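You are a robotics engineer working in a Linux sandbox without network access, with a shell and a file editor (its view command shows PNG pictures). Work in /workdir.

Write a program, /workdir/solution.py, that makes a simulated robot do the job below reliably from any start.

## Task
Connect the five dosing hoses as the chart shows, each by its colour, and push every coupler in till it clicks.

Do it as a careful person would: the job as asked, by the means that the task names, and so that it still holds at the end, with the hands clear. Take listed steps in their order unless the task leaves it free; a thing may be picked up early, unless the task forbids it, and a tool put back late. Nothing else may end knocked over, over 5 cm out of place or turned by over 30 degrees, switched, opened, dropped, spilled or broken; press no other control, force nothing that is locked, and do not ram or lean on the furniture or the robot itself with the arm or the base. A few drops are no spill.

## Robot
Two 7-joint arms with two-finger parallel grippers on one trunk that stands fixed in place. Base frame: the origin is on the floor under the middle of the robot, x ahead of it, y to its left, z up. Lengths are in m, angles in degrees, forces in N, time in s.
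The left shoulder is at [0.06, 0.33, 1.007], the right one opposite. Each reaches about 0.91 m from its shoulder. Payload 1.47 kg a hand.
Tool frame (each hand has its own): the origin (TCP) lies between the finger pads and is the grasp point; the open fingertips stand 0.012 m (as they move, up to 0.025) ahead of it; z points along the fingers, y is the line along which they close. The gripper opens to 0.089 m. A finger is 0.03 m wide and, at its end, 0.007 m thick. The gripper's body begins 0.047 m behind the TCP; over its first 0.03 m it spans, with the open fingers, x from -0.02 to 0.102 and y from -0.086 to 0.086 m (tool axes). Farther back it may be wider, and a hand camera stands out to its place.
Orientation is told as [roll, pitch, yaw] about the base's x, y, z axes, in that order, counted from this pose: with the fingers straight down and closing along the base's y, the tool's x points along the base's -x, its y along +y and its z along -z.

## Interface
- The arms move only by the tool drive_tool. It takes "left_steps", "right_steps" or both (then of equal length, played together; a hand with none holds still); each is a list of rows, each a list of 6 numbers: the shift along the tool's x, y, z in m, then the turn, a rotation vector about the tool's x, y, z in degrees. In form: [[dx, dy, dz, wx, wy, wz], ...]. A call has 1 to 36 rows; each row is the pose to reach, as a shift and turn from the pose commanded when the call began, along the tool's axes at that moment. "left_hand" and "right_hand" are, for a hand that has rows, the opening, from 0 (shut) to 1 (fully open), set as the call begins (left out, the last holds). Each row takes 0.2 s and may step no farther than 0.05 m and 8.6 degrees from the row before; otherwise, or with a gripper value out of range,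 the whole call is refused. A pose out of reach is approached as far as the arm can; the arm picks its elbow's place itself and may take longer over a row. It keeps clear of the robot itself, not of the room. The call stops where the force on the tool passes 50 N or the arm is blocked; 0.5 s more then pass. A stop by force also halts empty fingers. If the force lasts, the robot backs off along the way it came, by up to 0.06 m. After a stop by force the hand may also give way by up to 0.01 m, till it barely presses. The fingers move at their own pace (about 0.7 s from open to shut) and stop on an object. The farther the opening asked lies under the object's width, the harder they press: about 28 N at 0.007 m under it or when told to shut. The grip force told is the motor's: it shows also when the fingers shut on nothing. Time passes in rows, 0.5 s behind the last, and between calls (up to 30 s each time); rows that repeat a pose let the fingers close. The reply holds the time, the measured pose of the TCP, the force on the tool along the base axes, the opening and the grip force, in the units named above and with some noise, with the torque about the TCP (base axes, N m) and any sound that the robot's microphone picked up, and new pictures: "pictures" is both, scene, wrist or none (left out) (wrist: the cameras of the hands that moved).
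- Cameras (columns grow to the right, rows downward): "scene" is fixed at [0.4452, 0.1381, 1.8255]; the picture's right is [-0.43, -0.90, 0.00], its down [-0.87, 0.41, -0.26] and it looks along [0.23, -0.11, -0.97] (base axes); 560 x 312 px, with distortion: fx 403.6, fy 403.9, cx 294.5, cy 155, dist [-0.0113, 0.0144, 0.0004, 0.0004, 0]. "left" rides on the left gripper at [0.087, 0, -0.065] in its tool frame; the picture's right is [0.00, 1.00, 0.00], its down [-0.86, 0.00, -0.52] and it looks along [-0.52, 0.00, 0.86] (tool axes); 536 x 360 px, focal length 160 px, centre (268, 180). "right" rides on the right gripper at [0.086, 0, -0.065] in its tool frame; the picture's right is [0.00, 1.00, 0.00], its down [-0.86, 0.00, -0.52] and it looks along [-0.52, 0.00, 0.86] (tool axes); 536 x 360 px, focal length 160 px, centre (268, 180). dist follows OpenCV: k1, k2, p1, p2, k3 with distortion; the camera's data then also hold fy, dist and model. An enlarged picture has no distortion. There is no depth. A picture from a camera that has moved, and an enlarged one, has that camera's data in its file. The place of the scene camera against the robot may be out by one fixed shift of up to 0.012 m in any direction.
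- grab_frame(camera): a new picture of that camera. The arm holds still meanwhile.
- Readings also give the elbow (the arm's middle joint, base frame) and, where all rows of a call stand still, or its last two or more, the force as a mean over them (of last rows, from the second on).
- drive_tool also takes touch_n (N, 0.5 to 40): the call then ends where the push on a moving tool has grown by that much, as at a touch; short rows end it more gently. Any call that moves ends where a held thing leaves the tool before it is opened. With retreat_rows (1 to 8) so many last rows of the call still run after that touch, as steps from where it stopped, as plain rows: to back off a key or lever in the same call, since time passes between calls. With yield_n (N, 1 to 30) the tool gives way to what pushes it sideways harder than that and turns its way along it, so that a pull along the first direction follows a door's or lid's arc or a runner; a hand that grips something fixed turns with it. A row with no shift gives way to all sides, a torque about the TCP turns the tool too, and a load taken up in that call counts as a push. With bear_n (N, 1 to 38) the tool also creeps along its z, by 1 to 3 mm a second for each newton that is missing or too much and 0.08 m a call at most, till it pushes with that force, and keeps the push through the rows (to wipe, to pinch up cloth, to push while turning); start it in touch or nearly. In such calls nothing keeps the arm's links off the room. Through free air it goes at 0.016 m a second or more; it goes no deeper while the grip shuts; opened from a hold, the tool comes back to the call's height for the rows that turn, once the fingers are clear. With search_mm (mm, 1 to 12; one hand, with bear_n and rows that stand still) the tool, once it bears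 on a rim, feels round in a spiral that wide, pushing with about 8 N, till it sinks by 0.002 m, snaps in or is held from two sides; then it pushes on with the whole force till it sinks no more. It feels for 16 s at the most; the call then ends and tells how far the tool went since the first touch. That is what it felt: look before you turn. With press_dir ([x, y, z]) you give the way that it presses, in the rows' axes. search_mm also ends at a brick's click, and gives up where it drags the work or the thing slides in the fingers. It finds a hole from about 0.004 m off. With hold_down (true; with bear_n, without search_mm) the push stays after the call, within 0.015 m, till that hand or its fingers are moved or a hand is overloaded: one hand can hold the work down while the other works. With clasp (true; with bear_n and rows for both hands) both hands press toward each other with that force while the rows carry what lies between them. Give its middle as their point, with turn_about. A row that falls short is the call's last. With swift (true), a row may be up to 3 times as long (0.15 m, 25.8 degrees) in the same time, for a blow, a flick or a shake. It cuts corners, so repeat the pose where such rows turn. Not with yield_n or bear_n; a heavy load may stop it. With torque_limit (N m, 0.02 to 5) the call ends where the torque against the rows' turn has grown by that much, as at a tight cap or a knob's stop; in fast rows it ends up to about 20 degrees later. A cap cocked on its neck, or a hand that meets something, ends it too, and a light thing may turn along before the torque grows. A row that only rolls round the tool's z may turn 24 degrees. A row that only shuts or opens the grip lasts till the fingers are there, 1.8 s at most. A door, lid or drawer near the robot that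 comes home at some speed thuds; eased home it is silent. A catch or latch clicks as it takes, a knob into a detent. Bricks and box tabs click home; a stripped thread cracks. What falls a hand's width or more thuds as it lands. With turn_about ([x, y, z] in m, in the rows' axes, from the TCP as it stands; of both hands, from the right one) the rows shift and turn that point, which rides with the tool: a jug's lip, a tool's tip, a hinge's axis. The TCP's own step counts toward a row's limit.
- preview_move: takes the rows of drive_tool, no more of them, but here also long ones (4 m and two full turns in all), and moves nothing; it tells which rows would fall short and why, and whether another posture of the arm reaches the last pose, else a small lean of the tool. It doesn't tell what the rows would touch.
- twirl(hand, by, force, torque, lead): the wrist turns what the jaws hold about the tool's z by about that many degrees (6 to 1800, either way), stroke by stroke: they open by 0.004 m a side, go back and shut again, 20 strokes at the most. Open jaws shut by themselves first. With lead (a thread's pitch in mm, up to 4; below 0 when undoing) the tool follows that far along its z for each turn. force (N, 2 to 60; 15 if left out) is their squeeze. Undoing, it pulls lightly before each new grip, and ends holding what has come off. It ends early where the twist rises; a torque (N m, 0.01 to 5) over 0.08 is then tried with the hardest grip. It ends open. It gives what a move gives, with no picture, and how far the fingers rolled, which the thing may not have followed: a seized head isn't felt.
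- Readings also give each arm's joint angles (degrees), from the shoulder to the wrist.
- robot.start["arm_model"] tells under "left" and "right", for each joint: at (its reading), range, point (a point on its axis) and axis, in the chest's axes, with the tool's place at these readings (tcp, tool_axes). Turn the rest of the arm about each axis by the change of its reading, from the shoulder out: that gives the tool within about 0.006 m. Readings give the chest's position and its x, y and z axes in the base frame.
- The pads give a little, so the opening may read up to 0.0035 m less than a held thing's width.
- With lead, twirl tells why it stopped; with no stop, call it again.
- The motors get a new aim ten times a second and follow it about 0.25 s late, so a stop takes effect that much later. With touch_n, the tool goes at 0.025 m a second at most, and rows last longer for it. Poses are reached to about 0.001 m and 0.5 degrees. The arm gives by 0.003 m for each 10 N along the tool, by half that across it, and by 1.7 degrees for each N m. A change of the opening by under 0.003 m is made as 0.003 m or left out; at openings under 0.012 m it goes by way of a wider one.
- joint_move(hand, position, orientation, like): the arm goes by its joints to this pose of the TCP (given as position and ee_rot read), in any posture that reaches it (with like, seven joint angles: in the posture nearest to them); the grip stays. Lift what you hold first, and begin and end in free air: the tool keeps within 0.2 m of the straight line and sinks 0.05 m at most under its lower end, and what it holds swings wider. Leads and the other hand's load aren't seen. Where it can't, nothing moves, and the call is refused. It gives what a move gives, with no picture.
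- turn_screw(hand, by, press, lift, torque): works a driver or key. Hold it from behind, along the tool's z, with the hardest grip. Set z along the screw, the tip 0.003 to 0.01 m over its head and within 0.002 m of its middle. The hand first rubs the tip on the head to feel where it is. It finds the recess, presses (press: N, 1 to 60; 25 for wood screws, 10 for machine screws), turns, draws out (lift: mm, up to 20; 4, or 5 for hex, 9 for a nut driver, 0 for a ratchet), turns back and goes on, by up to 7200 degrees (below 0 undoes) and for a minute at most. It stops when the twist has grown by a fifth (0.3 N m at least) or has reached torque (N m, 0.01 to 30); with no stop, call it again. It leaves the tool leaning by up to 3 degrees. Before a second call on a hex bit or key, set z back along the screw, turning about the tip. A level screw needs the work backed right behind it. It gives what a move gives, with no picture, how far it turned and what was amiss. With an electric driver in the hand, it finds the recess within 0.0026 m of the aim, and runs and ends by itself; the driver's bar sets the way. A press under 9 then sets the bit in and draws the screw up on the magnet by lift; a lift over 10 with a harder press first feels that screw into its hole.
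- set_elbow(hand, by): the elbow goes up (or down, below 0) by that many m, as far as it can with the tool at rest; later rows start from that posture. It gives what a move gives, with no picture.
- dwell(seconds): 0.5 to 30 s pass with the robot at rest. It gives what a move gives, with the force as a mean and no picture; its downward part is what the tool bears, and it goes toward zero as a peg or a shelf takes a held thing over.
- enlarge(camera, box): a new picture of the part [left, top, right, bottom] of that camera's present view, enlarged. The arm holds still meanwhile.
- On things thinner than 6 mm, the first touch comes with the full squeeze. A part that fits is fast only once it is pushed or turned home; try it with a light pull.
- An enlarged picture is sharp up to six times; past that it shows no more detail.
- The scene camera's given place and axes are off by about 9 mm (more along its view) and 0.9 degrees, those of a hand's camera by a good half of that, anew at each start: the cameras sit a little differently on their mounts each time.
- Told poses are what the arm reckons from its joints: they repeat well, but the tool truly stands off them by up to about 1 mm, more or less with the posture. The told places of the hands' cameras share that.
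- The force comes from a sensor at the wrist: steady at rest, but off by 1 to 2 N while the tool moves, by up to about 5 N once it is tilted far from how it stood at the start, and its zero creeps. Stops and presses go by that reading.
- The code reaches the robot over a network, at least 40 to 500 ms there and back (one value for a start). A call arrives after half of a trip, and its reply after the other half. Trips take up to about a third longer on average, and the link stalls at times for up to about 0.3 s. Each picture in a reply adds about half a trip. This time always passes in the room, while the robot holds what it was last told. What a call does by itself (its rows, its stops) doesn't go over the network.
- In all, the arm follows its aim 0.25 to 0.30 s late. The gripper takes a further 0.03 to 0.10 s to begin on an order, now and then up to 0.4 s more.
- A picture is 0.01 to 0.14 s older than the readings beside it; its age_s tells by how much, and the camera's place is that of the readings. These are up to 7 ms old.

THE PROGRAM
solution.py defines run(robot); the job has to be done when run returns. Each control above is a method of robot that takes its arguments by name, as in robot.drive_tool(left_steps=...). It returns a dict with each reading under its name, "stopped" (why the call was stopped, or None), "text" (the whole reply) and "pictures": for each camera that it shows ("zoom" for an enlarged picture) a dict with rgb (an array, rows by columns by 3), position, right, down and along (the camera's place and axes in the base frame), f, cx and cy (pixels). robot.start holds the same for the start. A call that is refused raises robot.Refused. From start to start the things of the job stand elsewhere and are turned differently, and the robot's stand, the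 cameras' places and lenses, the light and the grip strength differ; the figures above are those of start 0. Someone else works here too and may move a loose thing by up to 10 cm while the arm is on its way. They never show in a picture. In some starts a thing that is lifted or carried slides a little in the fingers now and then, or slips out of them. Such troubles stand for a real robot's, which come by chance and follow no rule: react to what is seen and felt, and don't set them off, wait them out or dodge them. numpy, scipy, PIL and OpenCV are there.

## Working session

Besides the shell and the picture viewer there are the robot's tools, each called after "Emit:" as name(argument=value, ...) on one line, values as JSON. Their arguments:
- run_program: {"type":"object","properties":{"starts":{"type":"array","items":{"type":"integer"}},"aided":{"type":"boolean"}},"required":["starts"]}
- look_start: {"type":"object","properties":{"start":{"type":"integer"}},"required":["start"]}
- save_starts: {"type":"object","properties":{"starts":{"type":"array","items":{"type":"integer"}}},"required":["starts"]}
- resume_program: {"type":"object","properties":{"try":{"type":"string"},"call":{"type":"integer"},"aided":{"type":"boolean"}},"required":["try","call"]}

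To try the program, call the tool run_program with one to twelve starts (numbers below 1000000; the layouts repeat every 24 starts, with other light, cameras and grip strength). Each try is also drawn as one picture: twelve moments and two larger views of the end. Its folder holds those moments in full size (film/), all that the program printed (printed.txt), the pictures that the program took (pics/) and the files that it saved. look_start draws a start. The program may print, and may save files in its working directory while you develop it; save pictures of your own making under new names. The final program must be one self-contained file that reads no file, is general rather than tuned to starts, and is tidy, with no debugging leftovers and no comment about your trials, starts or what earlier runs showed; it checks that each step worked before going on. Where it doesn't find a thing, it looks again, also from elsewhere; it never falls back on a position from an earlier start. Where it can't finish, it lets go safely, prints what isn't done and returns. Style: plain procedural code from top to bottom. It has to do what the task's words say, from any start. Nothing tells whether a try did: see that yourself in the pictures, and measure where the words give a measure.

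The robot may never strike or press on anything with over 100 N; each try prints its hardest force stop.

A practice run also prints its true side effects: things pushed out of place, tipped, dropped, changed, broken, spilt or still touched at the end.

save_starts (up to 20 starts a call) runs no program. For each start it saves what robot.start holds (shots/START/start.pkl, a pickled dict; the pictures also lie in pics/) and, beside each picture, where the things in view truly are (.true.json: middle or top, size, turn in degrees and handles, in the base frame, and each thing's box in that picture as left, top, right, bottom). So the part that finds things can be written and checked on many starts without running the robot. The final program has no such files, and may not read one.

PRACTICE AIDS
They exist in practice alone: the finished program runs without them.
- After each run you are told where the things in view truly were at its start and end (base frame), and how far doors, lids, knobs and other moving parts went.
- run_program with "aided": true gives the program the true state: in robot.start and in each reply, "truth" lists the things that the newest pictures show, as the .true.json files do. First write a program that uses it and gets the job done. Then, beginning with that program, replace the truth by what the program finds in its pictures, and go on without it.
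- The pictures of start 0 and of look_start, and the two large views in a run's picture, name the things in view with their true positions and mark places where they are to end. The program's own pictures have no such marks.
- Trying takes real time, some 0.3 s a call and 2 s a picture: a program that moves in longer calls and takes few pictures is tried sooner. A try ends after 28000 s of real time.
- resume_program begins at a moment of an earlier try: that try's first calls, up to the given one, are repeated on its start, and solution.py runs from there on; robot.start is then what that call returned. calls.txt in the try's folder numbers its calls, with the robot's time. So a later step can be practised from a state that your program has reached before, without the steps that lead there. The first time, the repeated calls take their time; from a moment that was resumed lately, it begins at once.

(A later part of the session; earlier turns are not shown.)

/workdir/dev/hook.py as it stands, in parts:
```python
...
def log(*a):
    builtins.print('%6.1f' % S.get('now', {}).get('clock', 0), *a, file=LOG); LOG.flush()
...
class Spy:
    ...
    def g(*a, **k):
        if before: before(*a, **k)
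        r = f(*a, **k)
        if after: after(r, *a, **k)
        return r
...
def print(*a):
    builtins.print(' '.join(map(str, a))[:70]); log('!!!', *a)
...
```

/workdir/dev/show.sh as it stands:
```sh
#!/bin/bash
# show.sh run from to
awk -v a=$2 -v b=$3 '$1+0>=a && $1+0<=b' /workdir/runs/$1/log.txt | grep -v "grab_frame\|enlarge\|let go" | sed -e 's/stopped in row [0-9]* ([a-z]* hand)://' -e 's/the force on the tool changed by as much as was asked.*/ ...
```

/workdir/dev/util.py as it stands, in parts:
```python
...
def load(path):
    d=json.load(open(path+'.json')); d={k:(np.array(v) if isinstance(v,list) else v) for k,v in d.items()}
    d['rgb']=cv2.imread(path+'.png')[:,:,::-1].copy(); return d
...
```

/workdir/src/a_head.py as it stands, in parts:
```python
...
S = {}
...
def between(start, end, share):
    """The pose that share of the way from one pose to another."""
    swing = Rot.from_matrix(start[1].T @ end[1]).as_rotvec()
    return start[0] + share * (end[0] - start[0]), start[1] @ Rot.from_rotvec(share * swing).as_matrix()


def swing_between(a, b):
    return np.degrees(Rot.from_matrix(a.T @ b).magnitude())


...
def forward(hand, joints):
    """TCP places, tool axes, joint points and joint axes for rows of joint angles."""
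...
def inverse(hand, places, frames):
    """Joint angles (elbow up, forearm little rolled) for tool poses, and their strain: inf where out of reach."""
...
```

View /workdir/runs/021_start4/film.png

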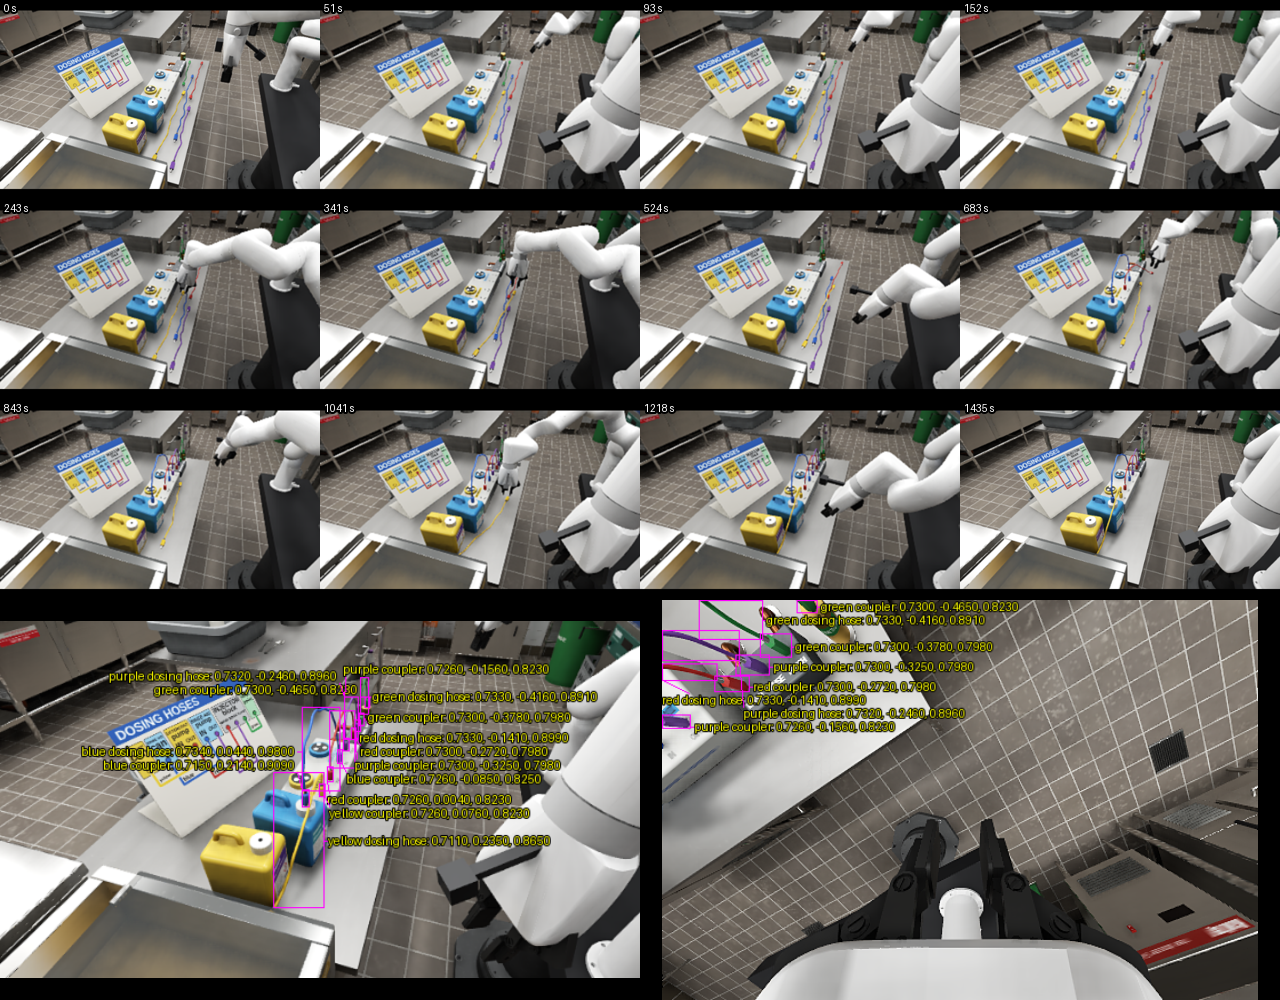

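```bash
cd /workdir && dev/show.sh 021_start4 912 1110 | grep -v "leans\|spots" | cut -c1-175
```

```text
 912.6 measure yellow [0.6543 0.4113 0.7488] [-0.04 1. 0.03] edges 32 match 0.89 err [-0.7 0.3 0.8] tilt 92/90
 912.6 grip left 0.009 cost 2.02 depth 0.003 lean 10 z [ 0.12 0.18 -0.98]
 912.6 #570 drive l {'left_hand': 0.26} [0.5445, 0.4864, 1.0079] [-13 -9 -4 127 -1 39 1] F [0.1, 1.6, 0.2] gap 0.0229 
 916.3 #571 joint l [0.5529, 0.4377, 0.9984] [ -7 -8 -4 128 -7 39 -40] dq 0 F [0.0, 1.7, 0.2] gap 0.0229 
 918.1 #572 joint l [0.6458, 0.3901, 0.8197] [ -1 28 -3 107 -14 38 -79] dq 0 F [0.2, 1.1, 0.4] gap 0.0229 
 920.7 refit moved [ 0.5 -1.1 0.2] turned 0.8 edges 38 match 0.90 err [-0.2 -0.8 1. ] tilt 90/90
 920.7 #574 drive l [0.6497, 0.3923, 0.7917] [ -1 32 -3 106 -14 35 -79] F [0.2, 1.1, 0.3] gap 0.0229 
 923.2 #575 drive l {'touch_n': 3} [0.6532, 0.3975, 0.7695] [ -2 35 -3 105 -15 33 -79] F [0.3, 0.9, 1.1] gap 0.0229 
 925.6 #576 drive l {'left_hand': 0.0} [0.6539, 0.3977, 0.7708] [ -2 35 -3 105 -15 33 -79] F [-0.1, 1.2, 3.9] gap 0.017 
 927.0 #577 drive l {'touch_n': 20} [0.653, 0.3982, 0.7986] [ -2 32 -2 105 -14 36 -80] F [0.6, 0.9, 0.3] gap 0.017 
 929.4 held [-0.0087 -0.0004 0.0235] lean 10.0 moved [-0.2 -0.4 -0.1] short 0.0066 edges 31 match 0.81 err [-0.4 0. 0.2] tilt 90/90
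 929.4 #579 joint l [0.6452, 0.3451, 0.8814] [ -3 14 0 130 -14 3 -52] dq 0 F [-0.3, 2.0, 0.0] gap 0.017 
 932.2 #580 joint l [0.6384, 0.2918, 0.9637] [ -2 9 1 142 -12 -32 -25] dq 0 F [-0.8, 2.7, 0.2] gap 0.017 
 934.0 #581 joint l [0.6778, 0.2904, 0.9555] [ 71 90 -82 134 5 -58 77] dq 89 F [-0.8, 3.1, 1.0] gap 0.0166 
 937.3 socket 0 [0.7508 0.3543 0.8961] [0. 0. 0.]
 937.3 held [-0.0089 -0.0006 0.0233] lean 5.5 moved [-0.2 -0.2 -0.2] short 0.0068 edges 29 match 0.59 err [-0.7 -0.4 0.6] tilt 9/9
 937.3 #585 drive l [0.7235, 0.3512, 0.9435] [ 55 86 -80 123 1 -62 82] F [-0.9, 2.9, 1.0] gap 0.0166 
 941.0 #586 drive l {'touch_n': 2.5} [0.7284, 0.3524, 0.9351] [ 54 87 -80 121 2 -62 82] F [-0.3, 3.2, 2.4] gap 0.0166 TOUCH
 943.6 nose [-0.3 0.5 0.8] tilt 0.2
 943.6 #587 drive l {'touch_n': 7} [0.7276, 0.3521, 0.9348] [ 54 87 -79 121 3 -62 81] F [-0.3, 3.0, 2.3] gap 0.0163 TOUCH
 945.5 push 7 False [-0.8 0.2 0.7] [-0.05, 0.18, -0.44]
 945.5 #588 drive l {'bear_n': 10, 'search_mm': 5} [0.7242, 0.3596, 0.9203] [ 52 86 -75 121 7 -64 76] F [-1.0, 3.0, 2.4] gap 0.0163 SANK ['the left tool went since the first t
 962.2 hole [ -3.5 7.6 -13.4]
 962.2 #589 drive l {'touch_n': 25} [0.7236, 0.3604, 0.9189] [ 51 87 -73 120 12 -65 75] F [-1.9, 3.0, 3.7] gap 0.0163 TOUCH
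 966.2 push 25 False [ -2.5 8.3 -13.7] [-0.04, 0.25, -0.47]
 966.2 #590 drive l {'left_hand': 0.25} [0.7236, 0.3603, 0.9179] [ 51 88 -73 120 12 -65 75] F [-0.6, 3.0, 1.2] gap 0.0218 
 967.6 #591 drive l [0.7237, 0.3605, 0.9219] [ 51 87 -73 120 12 -65 75] F [-0.8, 3.1, 1.1] gap 0.0218 
 968.8 #592 drive l {'left_hand': 0.0} [0.7237, 0.3604, 0.9219] [ 51 87 -73 120 12 -65 75] F [-0.8, 3.1, 1.0] gap 0.0 
 970.2 #593 drive l {'touch_n': 32} [0.7234, 0.3604, 0.8899] [ 51 93 -70 117 20 -65 74] F [-6.2, 2.8, 28.6] gap 0.0 
 978.0 push 32 False [ -1.5 8.5 -41.9] [0.07, 0.05, -0.4]
 978.0 #594 drive l {'left_hand': 0.25} [0.7227, 0.3634, 0.8903] [ 50 93 -70 118 20 -65 73] F [-2.9, 6.1, 2.8] gap 0.0226 
 980.2 #595 drive l [0.7233, 0.3615, 0.8984] [ 51 90 -71 119 14 -65 74] F [-3.1, 4.2, -0.5] gap 0.0226 
 981.4 #596 drive l {'left_hand': 0.0} [0.7245, 0.3608, 0.9007] [ 51 89 -72 119 14 -65 74] F [-0.9, 3.2, 1.3] gap 0.0 
 982.7 #597 drive l {'touch_n': 32} [0.7252, 0.3607, 0.8903] [ 50 92 -70 117 20 -65 73] F [-2.8, 2.6, 4.3] gap 0.0 TOUCH
 988.3 push 32 False [ 0.4 8.8 -41.5] [-0.02, 0.27, -0.43]
 988.3 #598 drive l {'touch_n': 20} [0.7253, 0.3606, 0.9426] [ 51 85 -74 120 12 -65 73] F [-0.8, 3.2, 1.2] gap 0.0 
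 991.9 #599 drive l {'left_hand': 0.0} [0.7254, 0.3606, 0.9426] [ 51 85 -74 120 12 -65 73] F [-0.8, 3.2, 1.1] gap 0.0 
 993.0 #600 drive l {'left_hand': 0.34} [0.7254, 0.3606, 0.9426] [ 51 85 -74 120 12 -65 73] F [-0.8, 3.2, 1.4] gap 0.03 
 994.4 #601 drive l [0.6853, 0.3574, 0.9473] [ 56 84 -74 129 12 -70 74] F [-0.6, 3.0, 1.2] gap 0.03 
 996.0 !!! yellow hose: the yellow coupler is not between the fingers
 996.0 === END yellow [1, 3, 4, 5, 6, 7, 8, 9] [[0.749, 0.363, 0.748], [0.687, -0.048, 0.748]]
 996.0 #602 joint l [0.631, 0.2385, 0.9464] [ 68 33 -56 144 9 -48 55] dq 0 F [-0.6, 2.7, 0.7] gap 0.03 
 998.2 #603 joint l [0.6012, 0.1186, 0.8982] [ 59 20 -35 140 8 -27 34] dq 2 F [-0.6, 1.8, 0.1] gap 0.03 
 999.6 #604 joint l [0.5173, -0.1182, 0.8488] [ 44 27 0 112 -1 15 1] dq 0 F [0.3, 1.6, 0.2] gap 0.03 
1001.5 #607 joint l [0.5768, 0.0212, 0.9089] [ 31 16 0 115 0 27 0] dq 0 F [0.0, 1.1, 0.2] gap 0.03 
1003.5 #610 joint l [0.4785, -0.0702, 0.8518] [ 43 17 0 126 -2 10 1] dq 1 F [0.0, 1.3, 0.5] gap 0.03 
1005.7 #613 joint l [0.5386, 0.0703, 0.9119] [ 33 6 -4 128 1 24 0] dq 4 F [0.1, 1.5, 0.0] gap 0.03 
1007.8 measure yellow [ 0.6492 -0.004 0.7496] [ 0.1 -0.99 0.06] edges 31 match 0.89 err [-0.8 0. 0.6] tilt 93/94
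1007.8 grip left 0.009 cost 2.20 depth 0.002 lean 10 z [ 0.27 -0.15 -0.95]
1007.8 grip right 0.009 cost 2.19 depth 0.002 lean 10 z [ 0.27 -0.15 -0.95]
1007.8 grip left 0.009 cost 1.25 depth 0.004 lean 0 z [ 0.26 0.02 -0.97]
1007.8 grip right 0.009 cost 1.24 depth 0.004 lean 0 z [ 0.26 0.02 -0.97]
1007.8 #616 joint l [0.3796, 0.5204, 1.0603] [-30 -33 0 136 0 62 0] dq 0 F [0.3, 1.5, 0.1] gap 0.03 
1014.8 #617 drive r {'right_hand': 0.26} [0.3796, -0.5201, 1.0595] [-31 -33 0 136 0 62 0] F [-0.3, 0.3, 0.0] gap 0.0229 
1017.0 #618 joint r [0.5048, -0.2594, 0.9388] [ 10 -7 0 131 -4 48 -29] dq 1 F [-0.3, 0.4, 0.0] gap 0.0229 
1019.6 #619 joint r [0.6304, 0.0024, 0.8185] [ 33 38 -2 94 -9 36 -57] dq 0 F [-0.2, 0.2, 0.0] gap 0.0229 
1021.4 refit moved [-0.2 0.2 0.2] turned 3.1 edges 37 match 0.91 err [-1. 0.3 0.7] tilt 93/94
1021.4 #621 drive r [0.6373, 0.0049, 0.7912] [ 34 42 -2 92 -10 34 -56] F [-0.3, 0.2, -0.2] gap 0.0229 
1023.9 #622 drive r {'touch_n': 3} [0.6424, 0.0051, 0.7684] [ 33 45 -2 90 -10 32 -56] F [-0.2, 0.4, 0.2] gap 0.0229 TOUCH
1026.6 #623 drive r {'right_hand': 0.0} [0.6425, 0.0052, 0.7686] [ 33 45 -2 90 -10 32 -56] F [0.0, 0.5, 0.5] gap 0.0178 
1028.0 #624 drive r {'touch_n': 20} [0.6425, 0.0047, 0.7984] [ 32 42 -2 90 -9 35 -57] F [-0.4, 0.5, -0.4] gap 0.017 
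1030.3 held [-0.0097 -0.001 0.0205] lean -2.1 moved [-0.2 -1. 0.9] short 0.0079 edges 25 match 0.76 err [-1.2 -0.5 0.3] tilt 92/92
1030.3 putting down NoneType: None
1030.3 #626 drive r [0.6433, 0.0046, 0.8131] [ 32 40 -1 90 -9 36 -57] F [-0.2, 0.3, -0.4] gap 0.017 
1033.5 #627 joint r [0.6042, -0.0149, 0.7989] [ 29 41 1 88 1 51 -65] dq 0 F [-0.1, 0.1, -0.5] gap 0.017 ['heard: thud']
1034.8 #628 drive r {'touch_n': 3} [0.6055, -0.0157, 0.7705] [ 29 44 1 88 1 47 -65] F [-0.3, 0.2, 0.6] gap 0.017 TOUCH
1038.0 #629 drive r {'right_hand': 0.34} [0.6055, -0.0157, 0.7704] [ 29 44 1 88 1 47 -65] F [-0.4, 0.1, 0.3] gap 0.03 
1039.3 #630 drive r [0.6049, -0.0169, 0.8155] [ 28 39 2 87 1 52 -65] F [0.0, 0.3, 0.3] gap 0.03 
1040.9 put down at [ 0.6046 -0.0245 0.7481]
1040.9 === END yellow [1, 3, 4, 5, 6, 7, 8, 9] [[0.749, 0.363, 0.748], [0.605, -0.024, 0.748]]
1040.9 #631 joint r [0.3795, -0.5197, 1.0601] [-31 -33 0 136 0 62 0] dq 0 F [-0.6, 0.8, -0.1] gap 0.03 
1043.3 #632 joint l [0.4067, 0.2124, 0.9546] [ 18 -35 0 158 0 36 0] dq 0 F [0.2, 1.2, 0.0] gap 0.03 
1045.4 #633 joint l [0.4347, -0.095, 0.8486] [ 49 16 0 129 -1 9 1] dq 1 F [0.1, 1.5, 0.3] gap 0.03 
1047.5 #636 joint l [0.4954, 0.0458, 0.9088] [ 38 2 -5 134 1 23 -1] dq 5 F [0.1, 1.7, 0.2] gap 0.03 
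1049.5 measure yellow [ 0.6016 -0.0261 0.7487] [-0.12 -0.99 0.06] edges 32 match 0.88 err [-0.4 -0.1 -0.3] tilt 94/94
1049.5 grip left 0.009 cost 1.20 depth 0.005 lean 10 z [-0.02 -0.17 -0.98]
1049.5 grip right 0.009 cost 1.13 depth 0.005 lean 10 z [-0.02 -0.17 -0.98]
1049.5 #639 joint l [0.3796, 0.5202, 1.0601] [-31 -33 0 136 0 62 0] dq 0 F [0.3, 1.1, -0.2] gap 0.03 
1054.5 #640 drive r {'right_hand': 0.26} [0.3798, -0.5203, 1.0604] [-31 -33 0 136 0 62 0] F [-0.3, 0.8, -0.4] gap 0.0229 
1055.9 #641 joint r [0.4922, -0.2607, 0.9384] [ 8 0 3 121 -3 65 -23] dq 3 F [-0.1, 0.6, 0.1] gap 0.0229 
1057.7 #642 joint r [0.6044, -0.0057, 0.8174] [ 34 47 -2 73 -7 67 -47] dq 0 F [-0.2, 0.5, 0.3] gap 0.0229 
1060.4 refit moved [-0.3 -1.1 -0.1] turned 3.5 edges 32 match 0.90 err [-0.6 -1.2 -0.4] tilt 94/94
1060.4 #644 drive r [0.603, -0.0107, 0.7902] [ 34 48 -2 75 -7 64 -47] F [0.0, 0.7, 0.2] gap 0.0229 
1062.9 #645 drive r {'touch_n': 3} [0.6032, -0.0153, 0.7671] [ 34 49 -2 77 -7 60 -46] F [-0.1, 0.4, 0.7] gap 0.0233 TOUCH
1065.8 #646 drive r {'right_hand': 0.0} [0.6032, -0.0154, 0.7673] [ 34 49 -2 77 -7 60 -46] F [0.0, 0.3, 0.7] gap 0.0185 
1067.2 #647 drive r {'touch_n': 20} [0.6036, -0.0153, 0.7972] [ 34 47 -1 76 -7 64 -47] F [0.0, 0.6, 0.0] gap 0.0185 
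1069.6 held [-0.0088 -0.0011 0.0211] lean 6.0 moved [-0.1 -1.1 0.6] short 0.0064 edges 25 match 0.86 err [-1.1 -1.3 -1.1] tilt 94/94
1069.6 #649 joint r [0.5958, 0.1389, 0.871] [ 47 37 -6 90 -15 27 -10] dq 0 F [-0.6, 0.2, -0.5] gap 0.0185 
1073.3 #650 joint r [0.6029, 0.1374, 0.873] [ 42 35 -1 102 -2 4 -17] dq 2 F [-1.0, 0.2, -0.7] gap 0.0185 
1075.6 #651 joint r [0.6089, 0.1363, 0.877] [ 42 38 2 108 14 -20 -26] dq 1 F [-1.0, 0.3, -0.8] gap 0.0185 
1077.1 #652 joint r [0.6095, 0.1349, 0.8924] [ 45 46 5 105 30 -44 -35] dq 1 F [-1.2, 0.6, -1.3] gap 0.0185 
1078.5 #653 joint r [0.6161, 0.1337, 0.8867] [ 47 55 7 96 38 -56 -39] dq 1 F [-1.3, 1.4, -1.0] gap 0.0185 
1080.5 #654 joint_move REFUSED it found no way there; nothing moved
1080.5 #655 drive r [0.635, 0.1332, 0.8588] [ 52 75 4 68 50 -66 -41] F [-1.7, 1.4, -1.0] gap 0.0185 
1082.4 socket 2 [0.7256 0.0756 0.8107] [ 0.2 -0.3 0.3]
1082.4 held [-0.0069 0.0004 0.0194] lean 6.4 moved [ 1.9 1.5 -1.6] short 0.0043 edges 31 match 0.82 err [-0.8 -0.4 0.5] tilt 13/12
1082.4 #658 drive r [0.7018, 0.072, 0.8553] [ 42 71 5 76 40 -59 -25] F [-1.4, 1.5, -1.1] gap 0.0185 
1086.0 #659 drive r {'touch_n': 2.5} [0.7085, 0.0729, 0.8451] [ 42 74 5 72 41 -58 -26] F [-2.0, 1.6, -1.0] gap 0.0185 TOUCH
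1089.0 nose [ 1.3 0.1 -1.6] tilt 0.1
1089.0 #660 drive r {'touch_n': 7} [0.7078, 0.0727, 0.8444] [ 42 74 5 72 41 -58 -26] F [-1.4, 1.6, -0.6] gap 0.0185 TOUCH
1090.7 push 7 False [ 0.6 -0.1 -2.3] [-0.07, -0.09, -0.26]
1090.7 #661 drive r {'bear_n': 10, 'search_mm': 5} [0.707, 0.0725, 0.8378] [ 42 76 4 69 41 -59 -25] F [-1.3, 1.8, -0.6] gap 0.0185 SANK ['the right tool went since the first t
1093.9 hole [ 0.5 -0.1 -8.5]
1093.9 #662 drive r {'touch_n': 25} [0.7071, 0.073, 0.8316] [ 43 79 3 65 41 -61 -25] F [-4.8, -0.5, 1.5] gap 0.0185 TOUCH
1098.5 push 25 True [ 1.9 0.4 -14. ] [-0.13, -0.1, -0.3]
1098.5 #663 drive r {'touch_n': 4.0} [0.7071, 0.0729, 0.8318] [ 43 79 3 66 41 -60 -24] F [-2.1, 1.2, -2.4] gap 0.0185 TOUCH
1100.3 holds -1.1 True
1100.3 #664 drive r {'right_hand': 0.34} [0.7083, 0.0733, 0.8318] [ 43 79 3 65 41 -60 -25] F [-1.8, 1.7, -0.8] gap 0.03 
1101.7 #665 drive r [0.6684, 0.0667, 0.8391] [ 44 72 5 80 40 -67 -21] F [-1.5, 1.6, -0.8] gap 0.03 
1103.3 === END yellow [1, 2, 3, 4, 5, 6, 7, 8, 9] [[0.752, 0.408, 0.76], [0.602, -0.026, 0.749]]
1103.3 #666 joint r [0.597, -0.0788, 0.8941] [ 31 22 4 136 30 -35 -16] dq 0 F [-1.0, 1.1, -0.8] gap 0.03 
1106.2 #667 joint r [0.5243, -0.2254, 0.9502] [ 13 -14 4 155 21 -3 -12] dq 1 F [-0.5, 0.7, -0.6] gap 0.03 
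1107.9 #668 joint r [0.3798, -0.5201, 1.0602] [-31 -33 0 136 0 62 0] dq 0 F [-0.1, 0.6, -0.4] gap 0.03 
```

```bash
cd /workdir && dev/show.sh 021_start4 590 613 | cut -c1-175; grep -n -B8 -A3 "arm met" runs/021_start4/log.txt | cut -c1-220; dev/show.sh 021_start4 1110 1500 | grep "END\|measure\|cost [0-9]" | cut -c1-150 | head -30
```

```text
 590.7 held [-0.0098 0.0002 0.0263] lean 18.8 moved [-1.3 0.2 0.4] short 0.0085 edges 27 match 0.73 err [ 0.4 -0.9 -0.2] tilt 71/71
 590.7 #358 joint r [0.6366, -0.0249, 0.8729] [ 43 31 -9 122 25 -25 -26] dq 0 F [-1.4, 0.8, -1.1] gap 0.0163 
 594.0 #359 joint r [0.6544, -0.03, 0.8667] [ 36 45 -1 118 24 -55 -6] dq 0 F [-1.6, 1.0, -1.4] gap 0.0163 
 595.5 socket 4 [ 0.7256 -0.0841 0.8105] [0. 0.1 0. ]
 595.5 held [-0.009 0.0002 0.0265] lean 18.0 moved [ 0.8 -0. 0.2] short 0.0078 edges 27 match 0.64 err [ 0.8 -0.4 -1.4] tilt 1/1
 595.5 #362 drive r [0.7005, -0.0907, 0.8634] [ 26 47 -2 116 11 -54 0] F [-1.5, 1.1, -1.1] gap 0.0163 
 598.9 #363 drive r {'touch_n': 2.5} [0.7051, -0.0894, 0.8514] [ 26 49 -2 113 10 -55 0] F [-2.0, 0.9, -0.7] gap 0.0163 
 601.5 nose [ 1.2 0.5 -2.8] tilt 0.1
 601.5 #364 drive r {'touch_n': 7} [0.7048, -0.09, 0.8476] [ 26 50 -2 113 10 -55 0] F [-1.4, 1.1, -1.4] gap 0.0163 TOUCH
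 603.5 push 7 False [ 0.9 -0.1 -6.6] [-0.06, -0.15, -0.23]
 603.5 hole [ 0.9 -0.1 -6.6]
 603.5 #365 drive r {'touch_n': 25} [0.705, -0.0895, 0.8381] [ 26 53 -2 112 11 -58 0] F [-4.7, 0.3, -0.2] gap 0.0163 TOUCH
 608.4 push 25 True [ 2.5 0.5 -15.4] [-0.11, -0.1, -0.26]
 608.4 #366 drive r {'touch_n': 4.0} [0.705, -0.0895, 0.8382] [ 26 53 -2 112 11 -58 0] F [-2.6, 0.9, -2.4] gap 0.0163 TOUCH
 610.2 holds -1.1 True
 610.2 #367 drive r {'right_hand': 0.34} [0.705, -0.0895, 0.8382] [ 26 53 -2 112 11 -58 0] F [-1.5, 1.2, -0.9] gap 0.03 
 611.5 #368 drive r [0.6682, -0.0997, 0.8543] [ 26 47 -2 122 11 -62 0] F [-1.5, 1.3, -0.8] gap 0.03 
1373-1355.4   measure yellow [0.7256 0.0765 0.8234] [-0. -0. -1.] edges 31 match 0.74 err [-0.4  0.5  0.4] tilt 0/0
1374-1355.4   grip left 0.009 cost 0.54 depth 0.009 lean 0 z [ 1.   -0.05 -0.  ]
1375-1355.4   grip right 0.009 cost 0.53 depth 0.009 lean 0 z [ 1.    0.09 -0.  ]
1376-1355.4 #859 joint l  [0.379, 0.5189, 1.059] [-31 -33   0 137   1  62  -1] dq 0 F [0.4, 0.8, 0.0] gap 0.03  
1377-1361.8 #860 drive r {'right_hand': 0.26} [0.3808, -0.5195, 1.0596] [-31 -33   0 136   0  62   0]  F [-0.3, 0.3, 0.0] gap 0.0229  
1378-1363.2 #861 joint r  [0.5209, -0.2246, 0.9462] [ 11 -13   6 156  20  -5 -13] dq 1 F [-1.0, 0.5, -0.7] gap 0.0229  
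1379-1365.5 #862 joint r  [0.5913, -0.0762, 0.8902] [ 29  23   8 136  32 -38 -21] dq 0 F [-0.8, 1.0, -0.6] gap 0.0229  
1380-1367.3 #863 joint r  [0.6953, -0.0668, 0.8326] [ 85  94 -77 115  -2 -33 106] dq 134 F [-4.7, 3.6, 0.3] gap 0.0289 stopped (right hand): the force on the tool passed its limit at 57 N (the readings are from after th 
1381:1370.7 !!! yellow hose: the right arm met something: stopped (right hand): the force on the tool passed its limit at 57 N (the readings are from after the stop); the commanded pose is now the measured one
1382-1370.7 === END yellow [1, 3, 4, 5, 6, 7, 8, 9] [[0.727, 0.421, 0.754], [0.726, 0.076, 0.823]]
1383-1370.7 #864 joint r  [0.6171, -0.1801, 0.8895] [ 75  24 -58 136  -1  -9  80] dq 0 F [-1.2, 0.9, -0.8] gap 0.0285  
1384-1373.1 #865 joint r  [0.5383, -0.2929, 0.9464] [ 39 -15 -36 147   1  14  52] dq 2 F [-0.3, 0.8, -0.5] gap 0.0285  
1121.8 measure yellow [0.7269 0.4215 0.7537] [ 0.16 0.89 -0.43] edges 40 match 0.84 err [-0.1 0.5 -0.3] tilt 65/65
1121.8 === END yellow [1, 2, 3, 4, 5, 6, 7, 8, 9] [[0.727, 0.421, 0.754], [0.602, -0.026, 0.749]]
1132.8 measure yellow [0.7459 0.0705 0.8187] [ 0.07 -0.71 0.71] edges 5 match 0.55 err [19.9 -5.5 -4.3] tilt 135/0
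1132.8 measure yellow [0.7505 0.0449 0.8168] [-0.01 1. 0.01] edges 16 match 0.53 err [ 24.5 -31.1 -6.2] tilt 91/0
1142.3 measure yellow [0.7269 0.4215 0.7541] [ 0.16 0.89 -0.42] edges 39 match 0.84 err [-0.1 0.5 0.1] tilt 65/65
1142.3 === END yellow [1, 3, 4, 5, 6, 7, 8, 9] [[0.727, 0.421, 0.754], [0.726, 0.076, 0.823]]
1153.0 measure yellow [0.7504 0.0667 0.8091] [ 0. -1. -0.02] edges 14 match 0.56 err [ 24.4 -9.3 -13.9] tilt 89/0
1161.2 measure yellow [0.7266 0.4219 0.7541] [ 0.15 0.9 -0.41] edges 37 match 0.84 err [-0.4 0.9 0.1] tilt 66/65
1161.2 === END yellow [1, 3, 4, 5, 6, 7, 8, 9] [[0.727, 0.422, 0.754], [0.726, 0.076, 0.823]]
1170.0 measure yellow [0.7508 0.068 0.8064] [ 0.08 -0.98 -0.15] edges 14 match 0.54 err [ 24.8 -8. -16.6] tilt 81/0
1177.5 measure yellow [0.7268 0.4215 0.754 ] [ 0.15 0.89 -0.42] edges 39 match 0.84 err [-0.2 0.5 0. ] tilt 65/65
1217.2 === END yellow [1, 3, 4, 5, 6, 7, 8, 9] [[0.727, 0.421, 0.754], [0.726, 0.076, 0.823]]
1222.7 measure yellow [0.7481 0.0699 0.8147] [ 0.11 -0.97 -0.21] edges 11 match 0.49 err [22.1 -6.1 -8.3] tilt 78/0
1230.5 measure yellow [0.7264 0.4215 0.7544] [ 0.15 0.9 -0.42] edges 40 match 0.84 err [-0.6 0.5 0.4] tilt 65/65
1230.5 === END yellow [1, 3, 4, 5, 6, 7, 8, 9] [[0.726, 0.422, 0.754], [0.726, 0.076, 0.823]]
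1239.4 measure yellow [0.741 0.0808 0.8165] [-0.76 0.62 0.22] edges 5 match 0.51 err [15. 4.8 -6.5] tilt 103/0
1247.4 measure yellow [0.7267 0.4214 0.7544] [ 0.16 0.89 -0.43] edges 39 match 0.84 err [-0.3 0.4 0.4] tilt 65/65
1247.4 === END yellow [1, 3, 4, 5, 6, 7, 8, 9] [[0.727, 0.421, 0.754], [0.726, 0.076, 0.823]]
1262.2 measure yellow [0.7267 0.4214 0.7541] [ 0.15 0.89 -0.42] edges 41 match 0.85 err [-0.3 0.4 0.1] tilt 65/65
1262.2 === END yellow [1, 3, 4, 5, 6, 7, 8, 9] [[0.727, 0.421, 0.754], [0.726, 0.076, 0.823]]
1273.2 measure yellow [0.7438 0.07 0.8113] [-0.71 -0.51 0.49] edges 5 match 0.53 err [ 17.8 -6. -11.7] tilt 119/0
1273.2 measure yellow [0.7499 0.0275 0.8175] [-0.03 -1. 0.06] edges 19 match 0.54 err [ 23.9 -48.5 -5.5] tilt 93/0
1280.3 measure yellow [0.7257 0.0762 0.8272] [ 0. -0.03 1. ] edges 22 match 0.65 err [-0.3 0.2 4.2] tilt 178/0
1280.3 === END yellow [1, 3, 4, 5, 6, 7, 8, 9] [[0.727, 0.421, 0.754], [0.726, 0.076, 0.827]]
1299.8 measure yellow [0.7266 0.4215 0.7541] [ 0.15 0.89 -0.42] edges 38 match 0.84 err [-0.4 0.5 0.1] tilt 65/65
1299.8 === END yellow [1, 3, 4, 5, 6, 7, 8, 9] [[0.727, 0.421, 0.754], [0.726, 0.076, 0.827]]
1309.1 measure yellow [0.7503 0.0274 0.8173] [-0.03 -1. 0.06] edges 19 match 0.54 err [ 24.3 -48.6 -5.7] tilt 93/0
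1317.0 measure yellow [0.7267 0.4216 0.7542] [ 0.16 0.89 -0.43] edges 40 match 0.86 err [-0.3 0.6 0.2] tilt 65/65
1317.0 === END yellow [1, 3, 4, 5, 6, 7, 8, 9] [[0.727, 0.422, 0.754], [0.726, 0.076, 0.827]]
1333.4 measure yellow [0.7268 0.4214 0.7538] [ 0.15 0.89 -0.42] edges 38 match 0.84 err [-0.2 0.4 -0.2] tilt 65/65
```

```bash
cd /workdir && cat dev/lib.py | head -50; cat > dev/t50.py <<'E'
import sys,re,glob,pickle
sys.path.insert(0,'dev')
import numpy as np
exec(''.join(open('src/'+f).read() for f in ('a_head.py','b_move.py')))
st=pickle.load(open('shots/0/start.pkl','rb'))
S.update(arm_model=st['arm_model'],chest=np.array(st['chest position']))
print([np.round(r) for r in st['arm_model']['right']['range']])
n=0;out=[]
for f in sorted(glob.glob('runs/017*/log.txt')+glob.glob('runs/02*/log.txt')):
    prev={}
    for l in open(f):
        m=re.search(r'#\d+ (joint|drive) ([lr]) .*?\[([-\d., ]+)\] \[([-\d ]+)\] (dq (\d+))?',l)
        if not m: continue
        h={'l':'left','r':'right'}[m.group(2)]; q=np.array(m.group(4).split(),float)
        if m.group(1)=='joint':
            n+=1
            if int(m.group(6))>25:
                p,fr=forward(h,q)[:2]; g=inverse(h,p,fr)[0][0]
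                out.append((f[5:16],l[:6],h[0],p[0].round(2),prev.get(h).astype(int),g.round().astype(int),q.astype(int),fr[0][:,2].round(2)))
        prev[h]=q
print(n,len(out))
for o in out[::3]: print(*o)
E
python3 dev/t50.py
```

```text
for _f in ('a_head','b_move','c_see','d_task','e_act','f_run'):
    import os
    if os.path.exists(f'/workdir/src/{_f}.py'): exec(compile(open(f'/workdir/src/{_f}.py').read(),f'/workdir/src/{_f}.py','exec'))
import pickle,time,json,glob,sys
np.set_printoptions(precision=4,suppress=True,linewidth=200)
def truth0(st):
    T={}
    for f in glob.glob(f'/workdir/shots/{st%24}/pics/*.true.json'):
        for t in json.load(open(f))['things']: T[(t['name'],tuple(t.get('centre',[])))]=t
    return list(T.values())
def loadpic(path,cast=None):
    d=json.load(open(path+'.json')); d={k:(np.array(v) if isinstance(v,list) else v) for k,v in d.items()}
    d['rgb']=cv2.imread(path+'.png')[:,:,::-1].copy(); d['cast']=colour_cast(d['rgb']) if cast is None else cast; return d
def draw(view,fit,s=2):
    im=cv2.resize(view['rgb'][:,:,::-1],None,fx=s,fy=s,interpolation=cv2.INTER_CUBIC)
    cs,_=cv2.findContours(cv2.resize(view['mask'].astype(np.uint8),None,fx=s,fy=s,interpolation=0),cv2.RETR_LIST,cv2.CHAIN_APPROX_NONE)
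    cv2.drawContours(im,cs,-1,(255,255,255),1)
    for part,c in ((BODY,(255,0,255)),(FERRULE,(255,255,0)),(NOSE,(0,160,255))):
        p=((project(view,fit['centre']+part@fit['axes'].T)+0.5)*s-0.5)
        cv2.polylines(im,[cv2.convexHull(np.round(p*8).astype(np.int32))],True,c,1,shift=3)
    cv2.putText(im,'%.2f'%likeness(view,fit['centre'],fit['axes']),(3,14),0,0.5,(0,255,255))
    return im
def grid(ims,cols,out):
    ims=list(ims)
    while len(ims)%cols: ims.append(np.zeros_like(ims[0]))
    cv2.imwrite(out,np.vstack([np.hstack(ims[i:i+cols]) for i in range(0,len(ims),cols)]))
def loaddata(run):
    def un(v):
        if isinstance(v,dict): return {k:(cv2.imdecode(x,1) if k=='rgb' else un(x)) for k,x in v.items()}
        if isinstance(v,list): return [un(x) for x in v]
        return v
    return un(pickle.load(open(f'/workdir/runs/{run}/data.pkl','rb')))
def restore(d):
    S.clear(); S.update(d['state'])
[array([-175.,  175.]), array([-116.,  118.]), array([-175.,  175.]), array([ -3., 181.]), array([-175.,  175.]), array([-95., 178.]), array([-175.,  175.])]
2837 70
017_start1/   70.6 r [ 0.66 -0.35  0.86] [-15  24   3 142 -24 -44 -25] [  1  54   1 125   8 -85 -10] [ 60  93 -66 131  21 -68  65] [ 0.99 -0.11 -0.06]
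017_start1/  455.9 r [ 0.66 -0.21  0.83] [ 11  26   1 148   0 -50 -32] [ 17  59   2 119  20 -84 -14] [ 83 108 -71 130  22 -49  80] [ 1.   -0.03 -0.08]
017_start13  444.6 l [0.64 0.21 0.96] [  7   0   4 150 -10 -25 -24] [ 19  34   0 135  17 -76 -14] [ 82  89 -83 140   3 -61  75] [ 1.   -0.05 -0.07]
017_start15  334.2 l [0.65 0.24 0.96] [ 13  11  -1 148   7 -47 -20] [ 17  32   0 136  20 -71 -13] [ 80  88 -86 140  -4 -58  81] [ 0.99  0.03 -0.12]
017_start15  668.7 r [ 0.66 -0.31  0.83] [ -6  26   1 150 -14 -53 -31] [  6  60   2 121  13 -89 -11] [ 69 102 -65 130  29 -60  70] [ 0.99 -0.11 -0.04]
017_start16  568.5 l [ 0.65 -0.01  0.86] [ 45  28  -6 130  22 -31 -36] [ 38  58   2 106  27 -70 -21] [ 87  85 -63 115  26 -45  47] [ 0.96 -0.24 -0.11]
017_start17  206.8 l [0.65 0.11 0.87] [ 24  35   2 132  14 -53  32] [ 30  55   3 115  30 -79   3] [ 94 106 -77 129  14 -39 105] [ 1.   -0.04 -0.07]
017_start19  103.5 r [ 0.66 -0.35  0.86] [-13  18   2 149 -20 -43 -26] [  1  50   0 127   8 -81 -11] [ 60  92 -69 132  15 -67  67] [ 0.99 -0.11 -0.11]
017_start19  515.4 r [ 0.66 -0.21  0.84] [ 13  26  -1 148  -2 -50 -31] [ 17  59   2 118  20 -84 -14] [ 83 108 -71 130  23 -49  79] [ 1.   -0.03 -0.06]
017_start20  299.1 l [0.69 0.28 0.95] [ -6  20   6 138 -12 -48 -13] [  8  38   0 127  10 -71 -13] [-40  62  62 125   5 -76 -63] [ 1.    0.02 -0.07]
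017_start22  116.0 r [ 0.66 -0.36  0.86] [-17  25   4 142 -27 -46 -28] [  0  54   1 125   7 -87 -11] [ 59  94 -66 131  22 -69  65] [ 0.99 -0.11 -0.05]
017_start23  164.6 l [0.69 0.14 0.96] [ 14  12   2 132  -9 -19 -23] [ 23  39   0 121  17 -65 -17] [-18  56  54 118  13 -73 -57] [ 0.99 -0.14 -0.1 ]
017_start3/  107.9 r [ 0.66 -0.25  0.86] [  1  24   2 143 -13 -44 -31] [ 12  54   1 124  14 -84 -13] [-36  82  59 123  -8 -87 -71] [ 1.   -0.02 -0.07]
017_start8/  411.3 l [0.64 0.11 0.96] [ 28  10  -4 140   6 -28 -18] [ 32  33   0 129  26 -65 -18] [  5  38  31 127  26 -71 -36] [ 0.98 -0.13 -0.16]
020_start10   66.8 r [ 0.66 -0.36  0.86] [-15  24   3 142 -24 -44 -26] [  0  54   1 125   7 -87 -11] [ 59  94 -66 131  22 -69  65] [ 0.99 -0.11 -0.05]
020_start18   89.4 r [ 0.65 -0.3   0.86] [ -9  28   4 139 -20 -46 -28] [  5  53   1 127   6 -87  -9] [ 64  93 -66 132  21 -70  66] [ 1.   -0.02 -0.06]
020_start2/  356.6 l [ 0.66 -0.05  0.86] [ 52  30 -10 124  20 -26 -32] [ 40  59   2 101  26 -65 -23] [ 17  66  34  98  17 -72 -48] [ 0.95 -0.3  -0.12]
020_start4/  105.2 r [ 0.66 -0.39  0.86] [-22  26   2 143 -30 -48 -26] [ -4  55   1 123   7 -87  -9] [ 54  93 -65 129  24 -69  64] [ 0.98 -0.18 -0.02]
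020_start7/   98.9 r [ 0.66 -0.3   0.85] [-11  24   5 143 -24 -43 -26] [  5  53   1 126   7 -84 -11] [ 64  94 -67 131  19 -68  66] [ 1.   -0.03 -0.09]
021_start10  377.5 r [0.66 0.06 0.86] [ 45  43  -6 113  20 -42 -24] [ 41  60   2  99  28 -63 -23] [ 19  67  34  96  19 -71 -48] [ 0.94  0.3  -0.14]
021_start10  708.5 l [ 0.65 -0.    0.86] [ 47  28  -8 130  21 -31 -34] [ 38  58   2 106  27 -70 -22] [ 84  81 -59 114  28 -47  39] [ 0.97 -0.23 -0.11]
021_start17  384.6 l [0.64 0.25 0.96] [  7  -3  -4 153 -14 -26 -23] [ 14  32   0 138  16 -76 -13] [ 78  87 -83 142   2 -63  74] [ 1.    0.01 -0.08]
021_start4/  647.2 l [ 0.66 -0.05  0.86] [ 50  31  -9 123  19 -25 -33] [ 40  59   2 101  26 -65 -23] [ 17  66  34  98  17 -72 -48] [ 0.95 -0.3  -0.12]
021_start4/ 1367.3 r [ 0.7  -0.07  0.84] [ 29  23   8 136  32 -38 -21] [ 34  57   2 103  38 -60  -2] [ 85  94 -77 115  -2 -33 106] [ 0.97  0.04 -0.25]
```

```bash
cd /workdir && cat > dev/t51.py <<'E'
import sys,re,glob,pickle
sys.path.insert(0,'dev')
import numpy as np
exec(''.join(open('src/'+f).read() for f in ('a_head.py','b_move.py')))
st=pickle.load(open('shots/0/start.pkl','rb'))
S.update(arm_model=st['arm_model'],chest=np.array(st['chest position']))
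acc=[];rej=[];drv=[];devs=[]
def camgap(h,q):
    p,fr,pts,ax=forward(h,q); cam=p[0]+fr[0]@[0.094,0,-0.083]
    seg=np.linspace(pts[0,3],pts[0,5],60); return np.linalg.norm(seg-cam,axis=1).min()
for f in sorted(glob.glob('runs/01[67]*/log.txt')+glob.glob('runs/02*/log.txt')):
    prev={}
    for l in open(f):
        m=re.search(r'#\d+ (joint|drive) ([lr]) .*?\[([-\d., ]+)\] \[([-\d ]+)\] (dq (\d+))?',l)
        if not m: continue
        h={'l':'left','r':'right'}[m.group(2)]; q=np.array(m.group(4).split(),float)
        if q[5]<-45 or (m.group(1)=='joint' and int(m.group(6))>12):
            if m.group(1)=='joint':
                acc.append((q[5],q[6],camgap(h,q),int(m.group(6))))
                if int(m.group(6))>12:
                    p,fr=forward(h,q)[:2]; g=inverse(h,p,fr)[0][0]
                    rej.append((g[5],g[6],camgap(h,g),int(m.group(6))))
                    P,F=forward(h,np.linspace(prev[h],q,21))[:2]
                    dev=np.linalg.norm(P[:,None]-np.linspace(P[0],P[-1],60),axis=2).min(1).max()
                    devs.append((dev,P[:,0].max()-P[-1,0],P[:,2].min()-min(P[0,2],P[-1,2]),max(swing_between(F[k],between((P[0],F[0]),(P[-1],F[-1]),k/20)[1]) for k in range(21))))
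            else: drv.append((q[5],q[6],camgap(h,q)))
        prev[h]=q
acc,rej,drv,devs=map(np.array,(acc,rej,drv,devs))
np.set_printoptions(precision=3,suppress=True,linewidth=200)
print('acc',len(acc),np.sort(acc[:,2])[:15]); print(acc[np.argsort(acc[:,2])[:12]].T)
print('rej',len(rej),np.sort(rej[:,2])[::-1][:40]); print(rej[np.argsort(-rej[:,2])[:24]].T)
print('drv',np.sort(drv[:,2])[:10]); print(drv[np.argsort(drv[:,2])[:12]].T)
print('dev pct',np.percentile(devs,[0,25,50,75,100],axis=0))
E
python3 dev/t51.py
```

```text
acc 547 [0.194 0.194 0.194 0.199 0.2   0.204 0.204 0.204 0.206 0.206 0.206 0.206 0.206 0.206 0.206]
[[-33.    -39.    -39.    -31.    -69.    -87.    -87.    -39.    -87.    -87.    -87.    -86.   ]
 [106.    106.    105.     97.    -95.     -8.    -11.     89.    -71.    -67.    -67.     -9.   ]
 [  0.194   0.194   0.194   0.199   0.2     0.204   0.204   0.204   0.206   0.206   0.206   0.206]
 [134.    102.    102.    122.      2.      0.      0.    103.     58.     55.     55.      0.   ]]
rej 112 [0.236 0.236 0.236 0.236 0.236 0.236 0.236 0.236 0.236 0.236 0.236 0.236 0.236 0.236 0.236 0.236 0.236 0.236 0.236 0.236 0.236 0.236 0.235 0.235 0.235 0.235 0.234 0.234 0.234 0.234 0.234 0.234 0.233
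 0.233 0.233 0.233 0.232 0.232 0.232 0.232]
[[  2.994   6.992   7.982   7.001   7.01   22.     23.997  23.985  21.996  23.998  23.998  23.985  23.985  25.001  24.997  24.997  24.997  24.997  24.997  24.997  23.997 -57.83  -61.23  -59.897]
 [  0.229  -0.253  -0.37    0.739   1.731  -0.003   0.187   0.192  -0.216   0.272   0.272   0.273   0.273   0.387  -0.559  -0.586  -0.613  -0.613  -0.613  -0.613   1.189  -2.027  -0.284  -1.969]
 [  0.236   0.236   0.236   0.236   0.236   0.236   0.236   0.236   0.236   0.236   0.236   0.236   0.236   0.236   0.236   0.236   0.236   0.236   0.236   0.236   0.236   0.236   0.235   0.235]
 [ 13.     14.     13.     14.     14.     14.     14.     14.     13.     15.     14.     14.     14.     13.     15.     14.     14.     13.     13.     13.     14.     61.     23.    134.   ]]
drv [0.2   0.2   0.2   0.2   0.2   0.2   0.2   0.2   0.2   0.202]
[[-66.    -68.    -66.    -66.    -66.    -47.    -46.    -46.    -46.    -48.    -51.    -50.   ]
 [-96.    -96.    -96.    -96.    -96.     96.     95.     95.     95.     92.     92.     91.   ]
 [  0.2     0.2     0.2     0.2     0.2     0.2     0.2     0.2     0.2     0.202   0.202   0.203]]
dev pct [[ 0.004  0.    -0.215  0.057]
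 [ 0.028  0.    -0.164  4.604]
 [ 0.087  0.    -0.041 14.78 ]
 [ 0.2    0.004  0.    31.249]
 [ 0.255  0.219  0.    37.124]]
```

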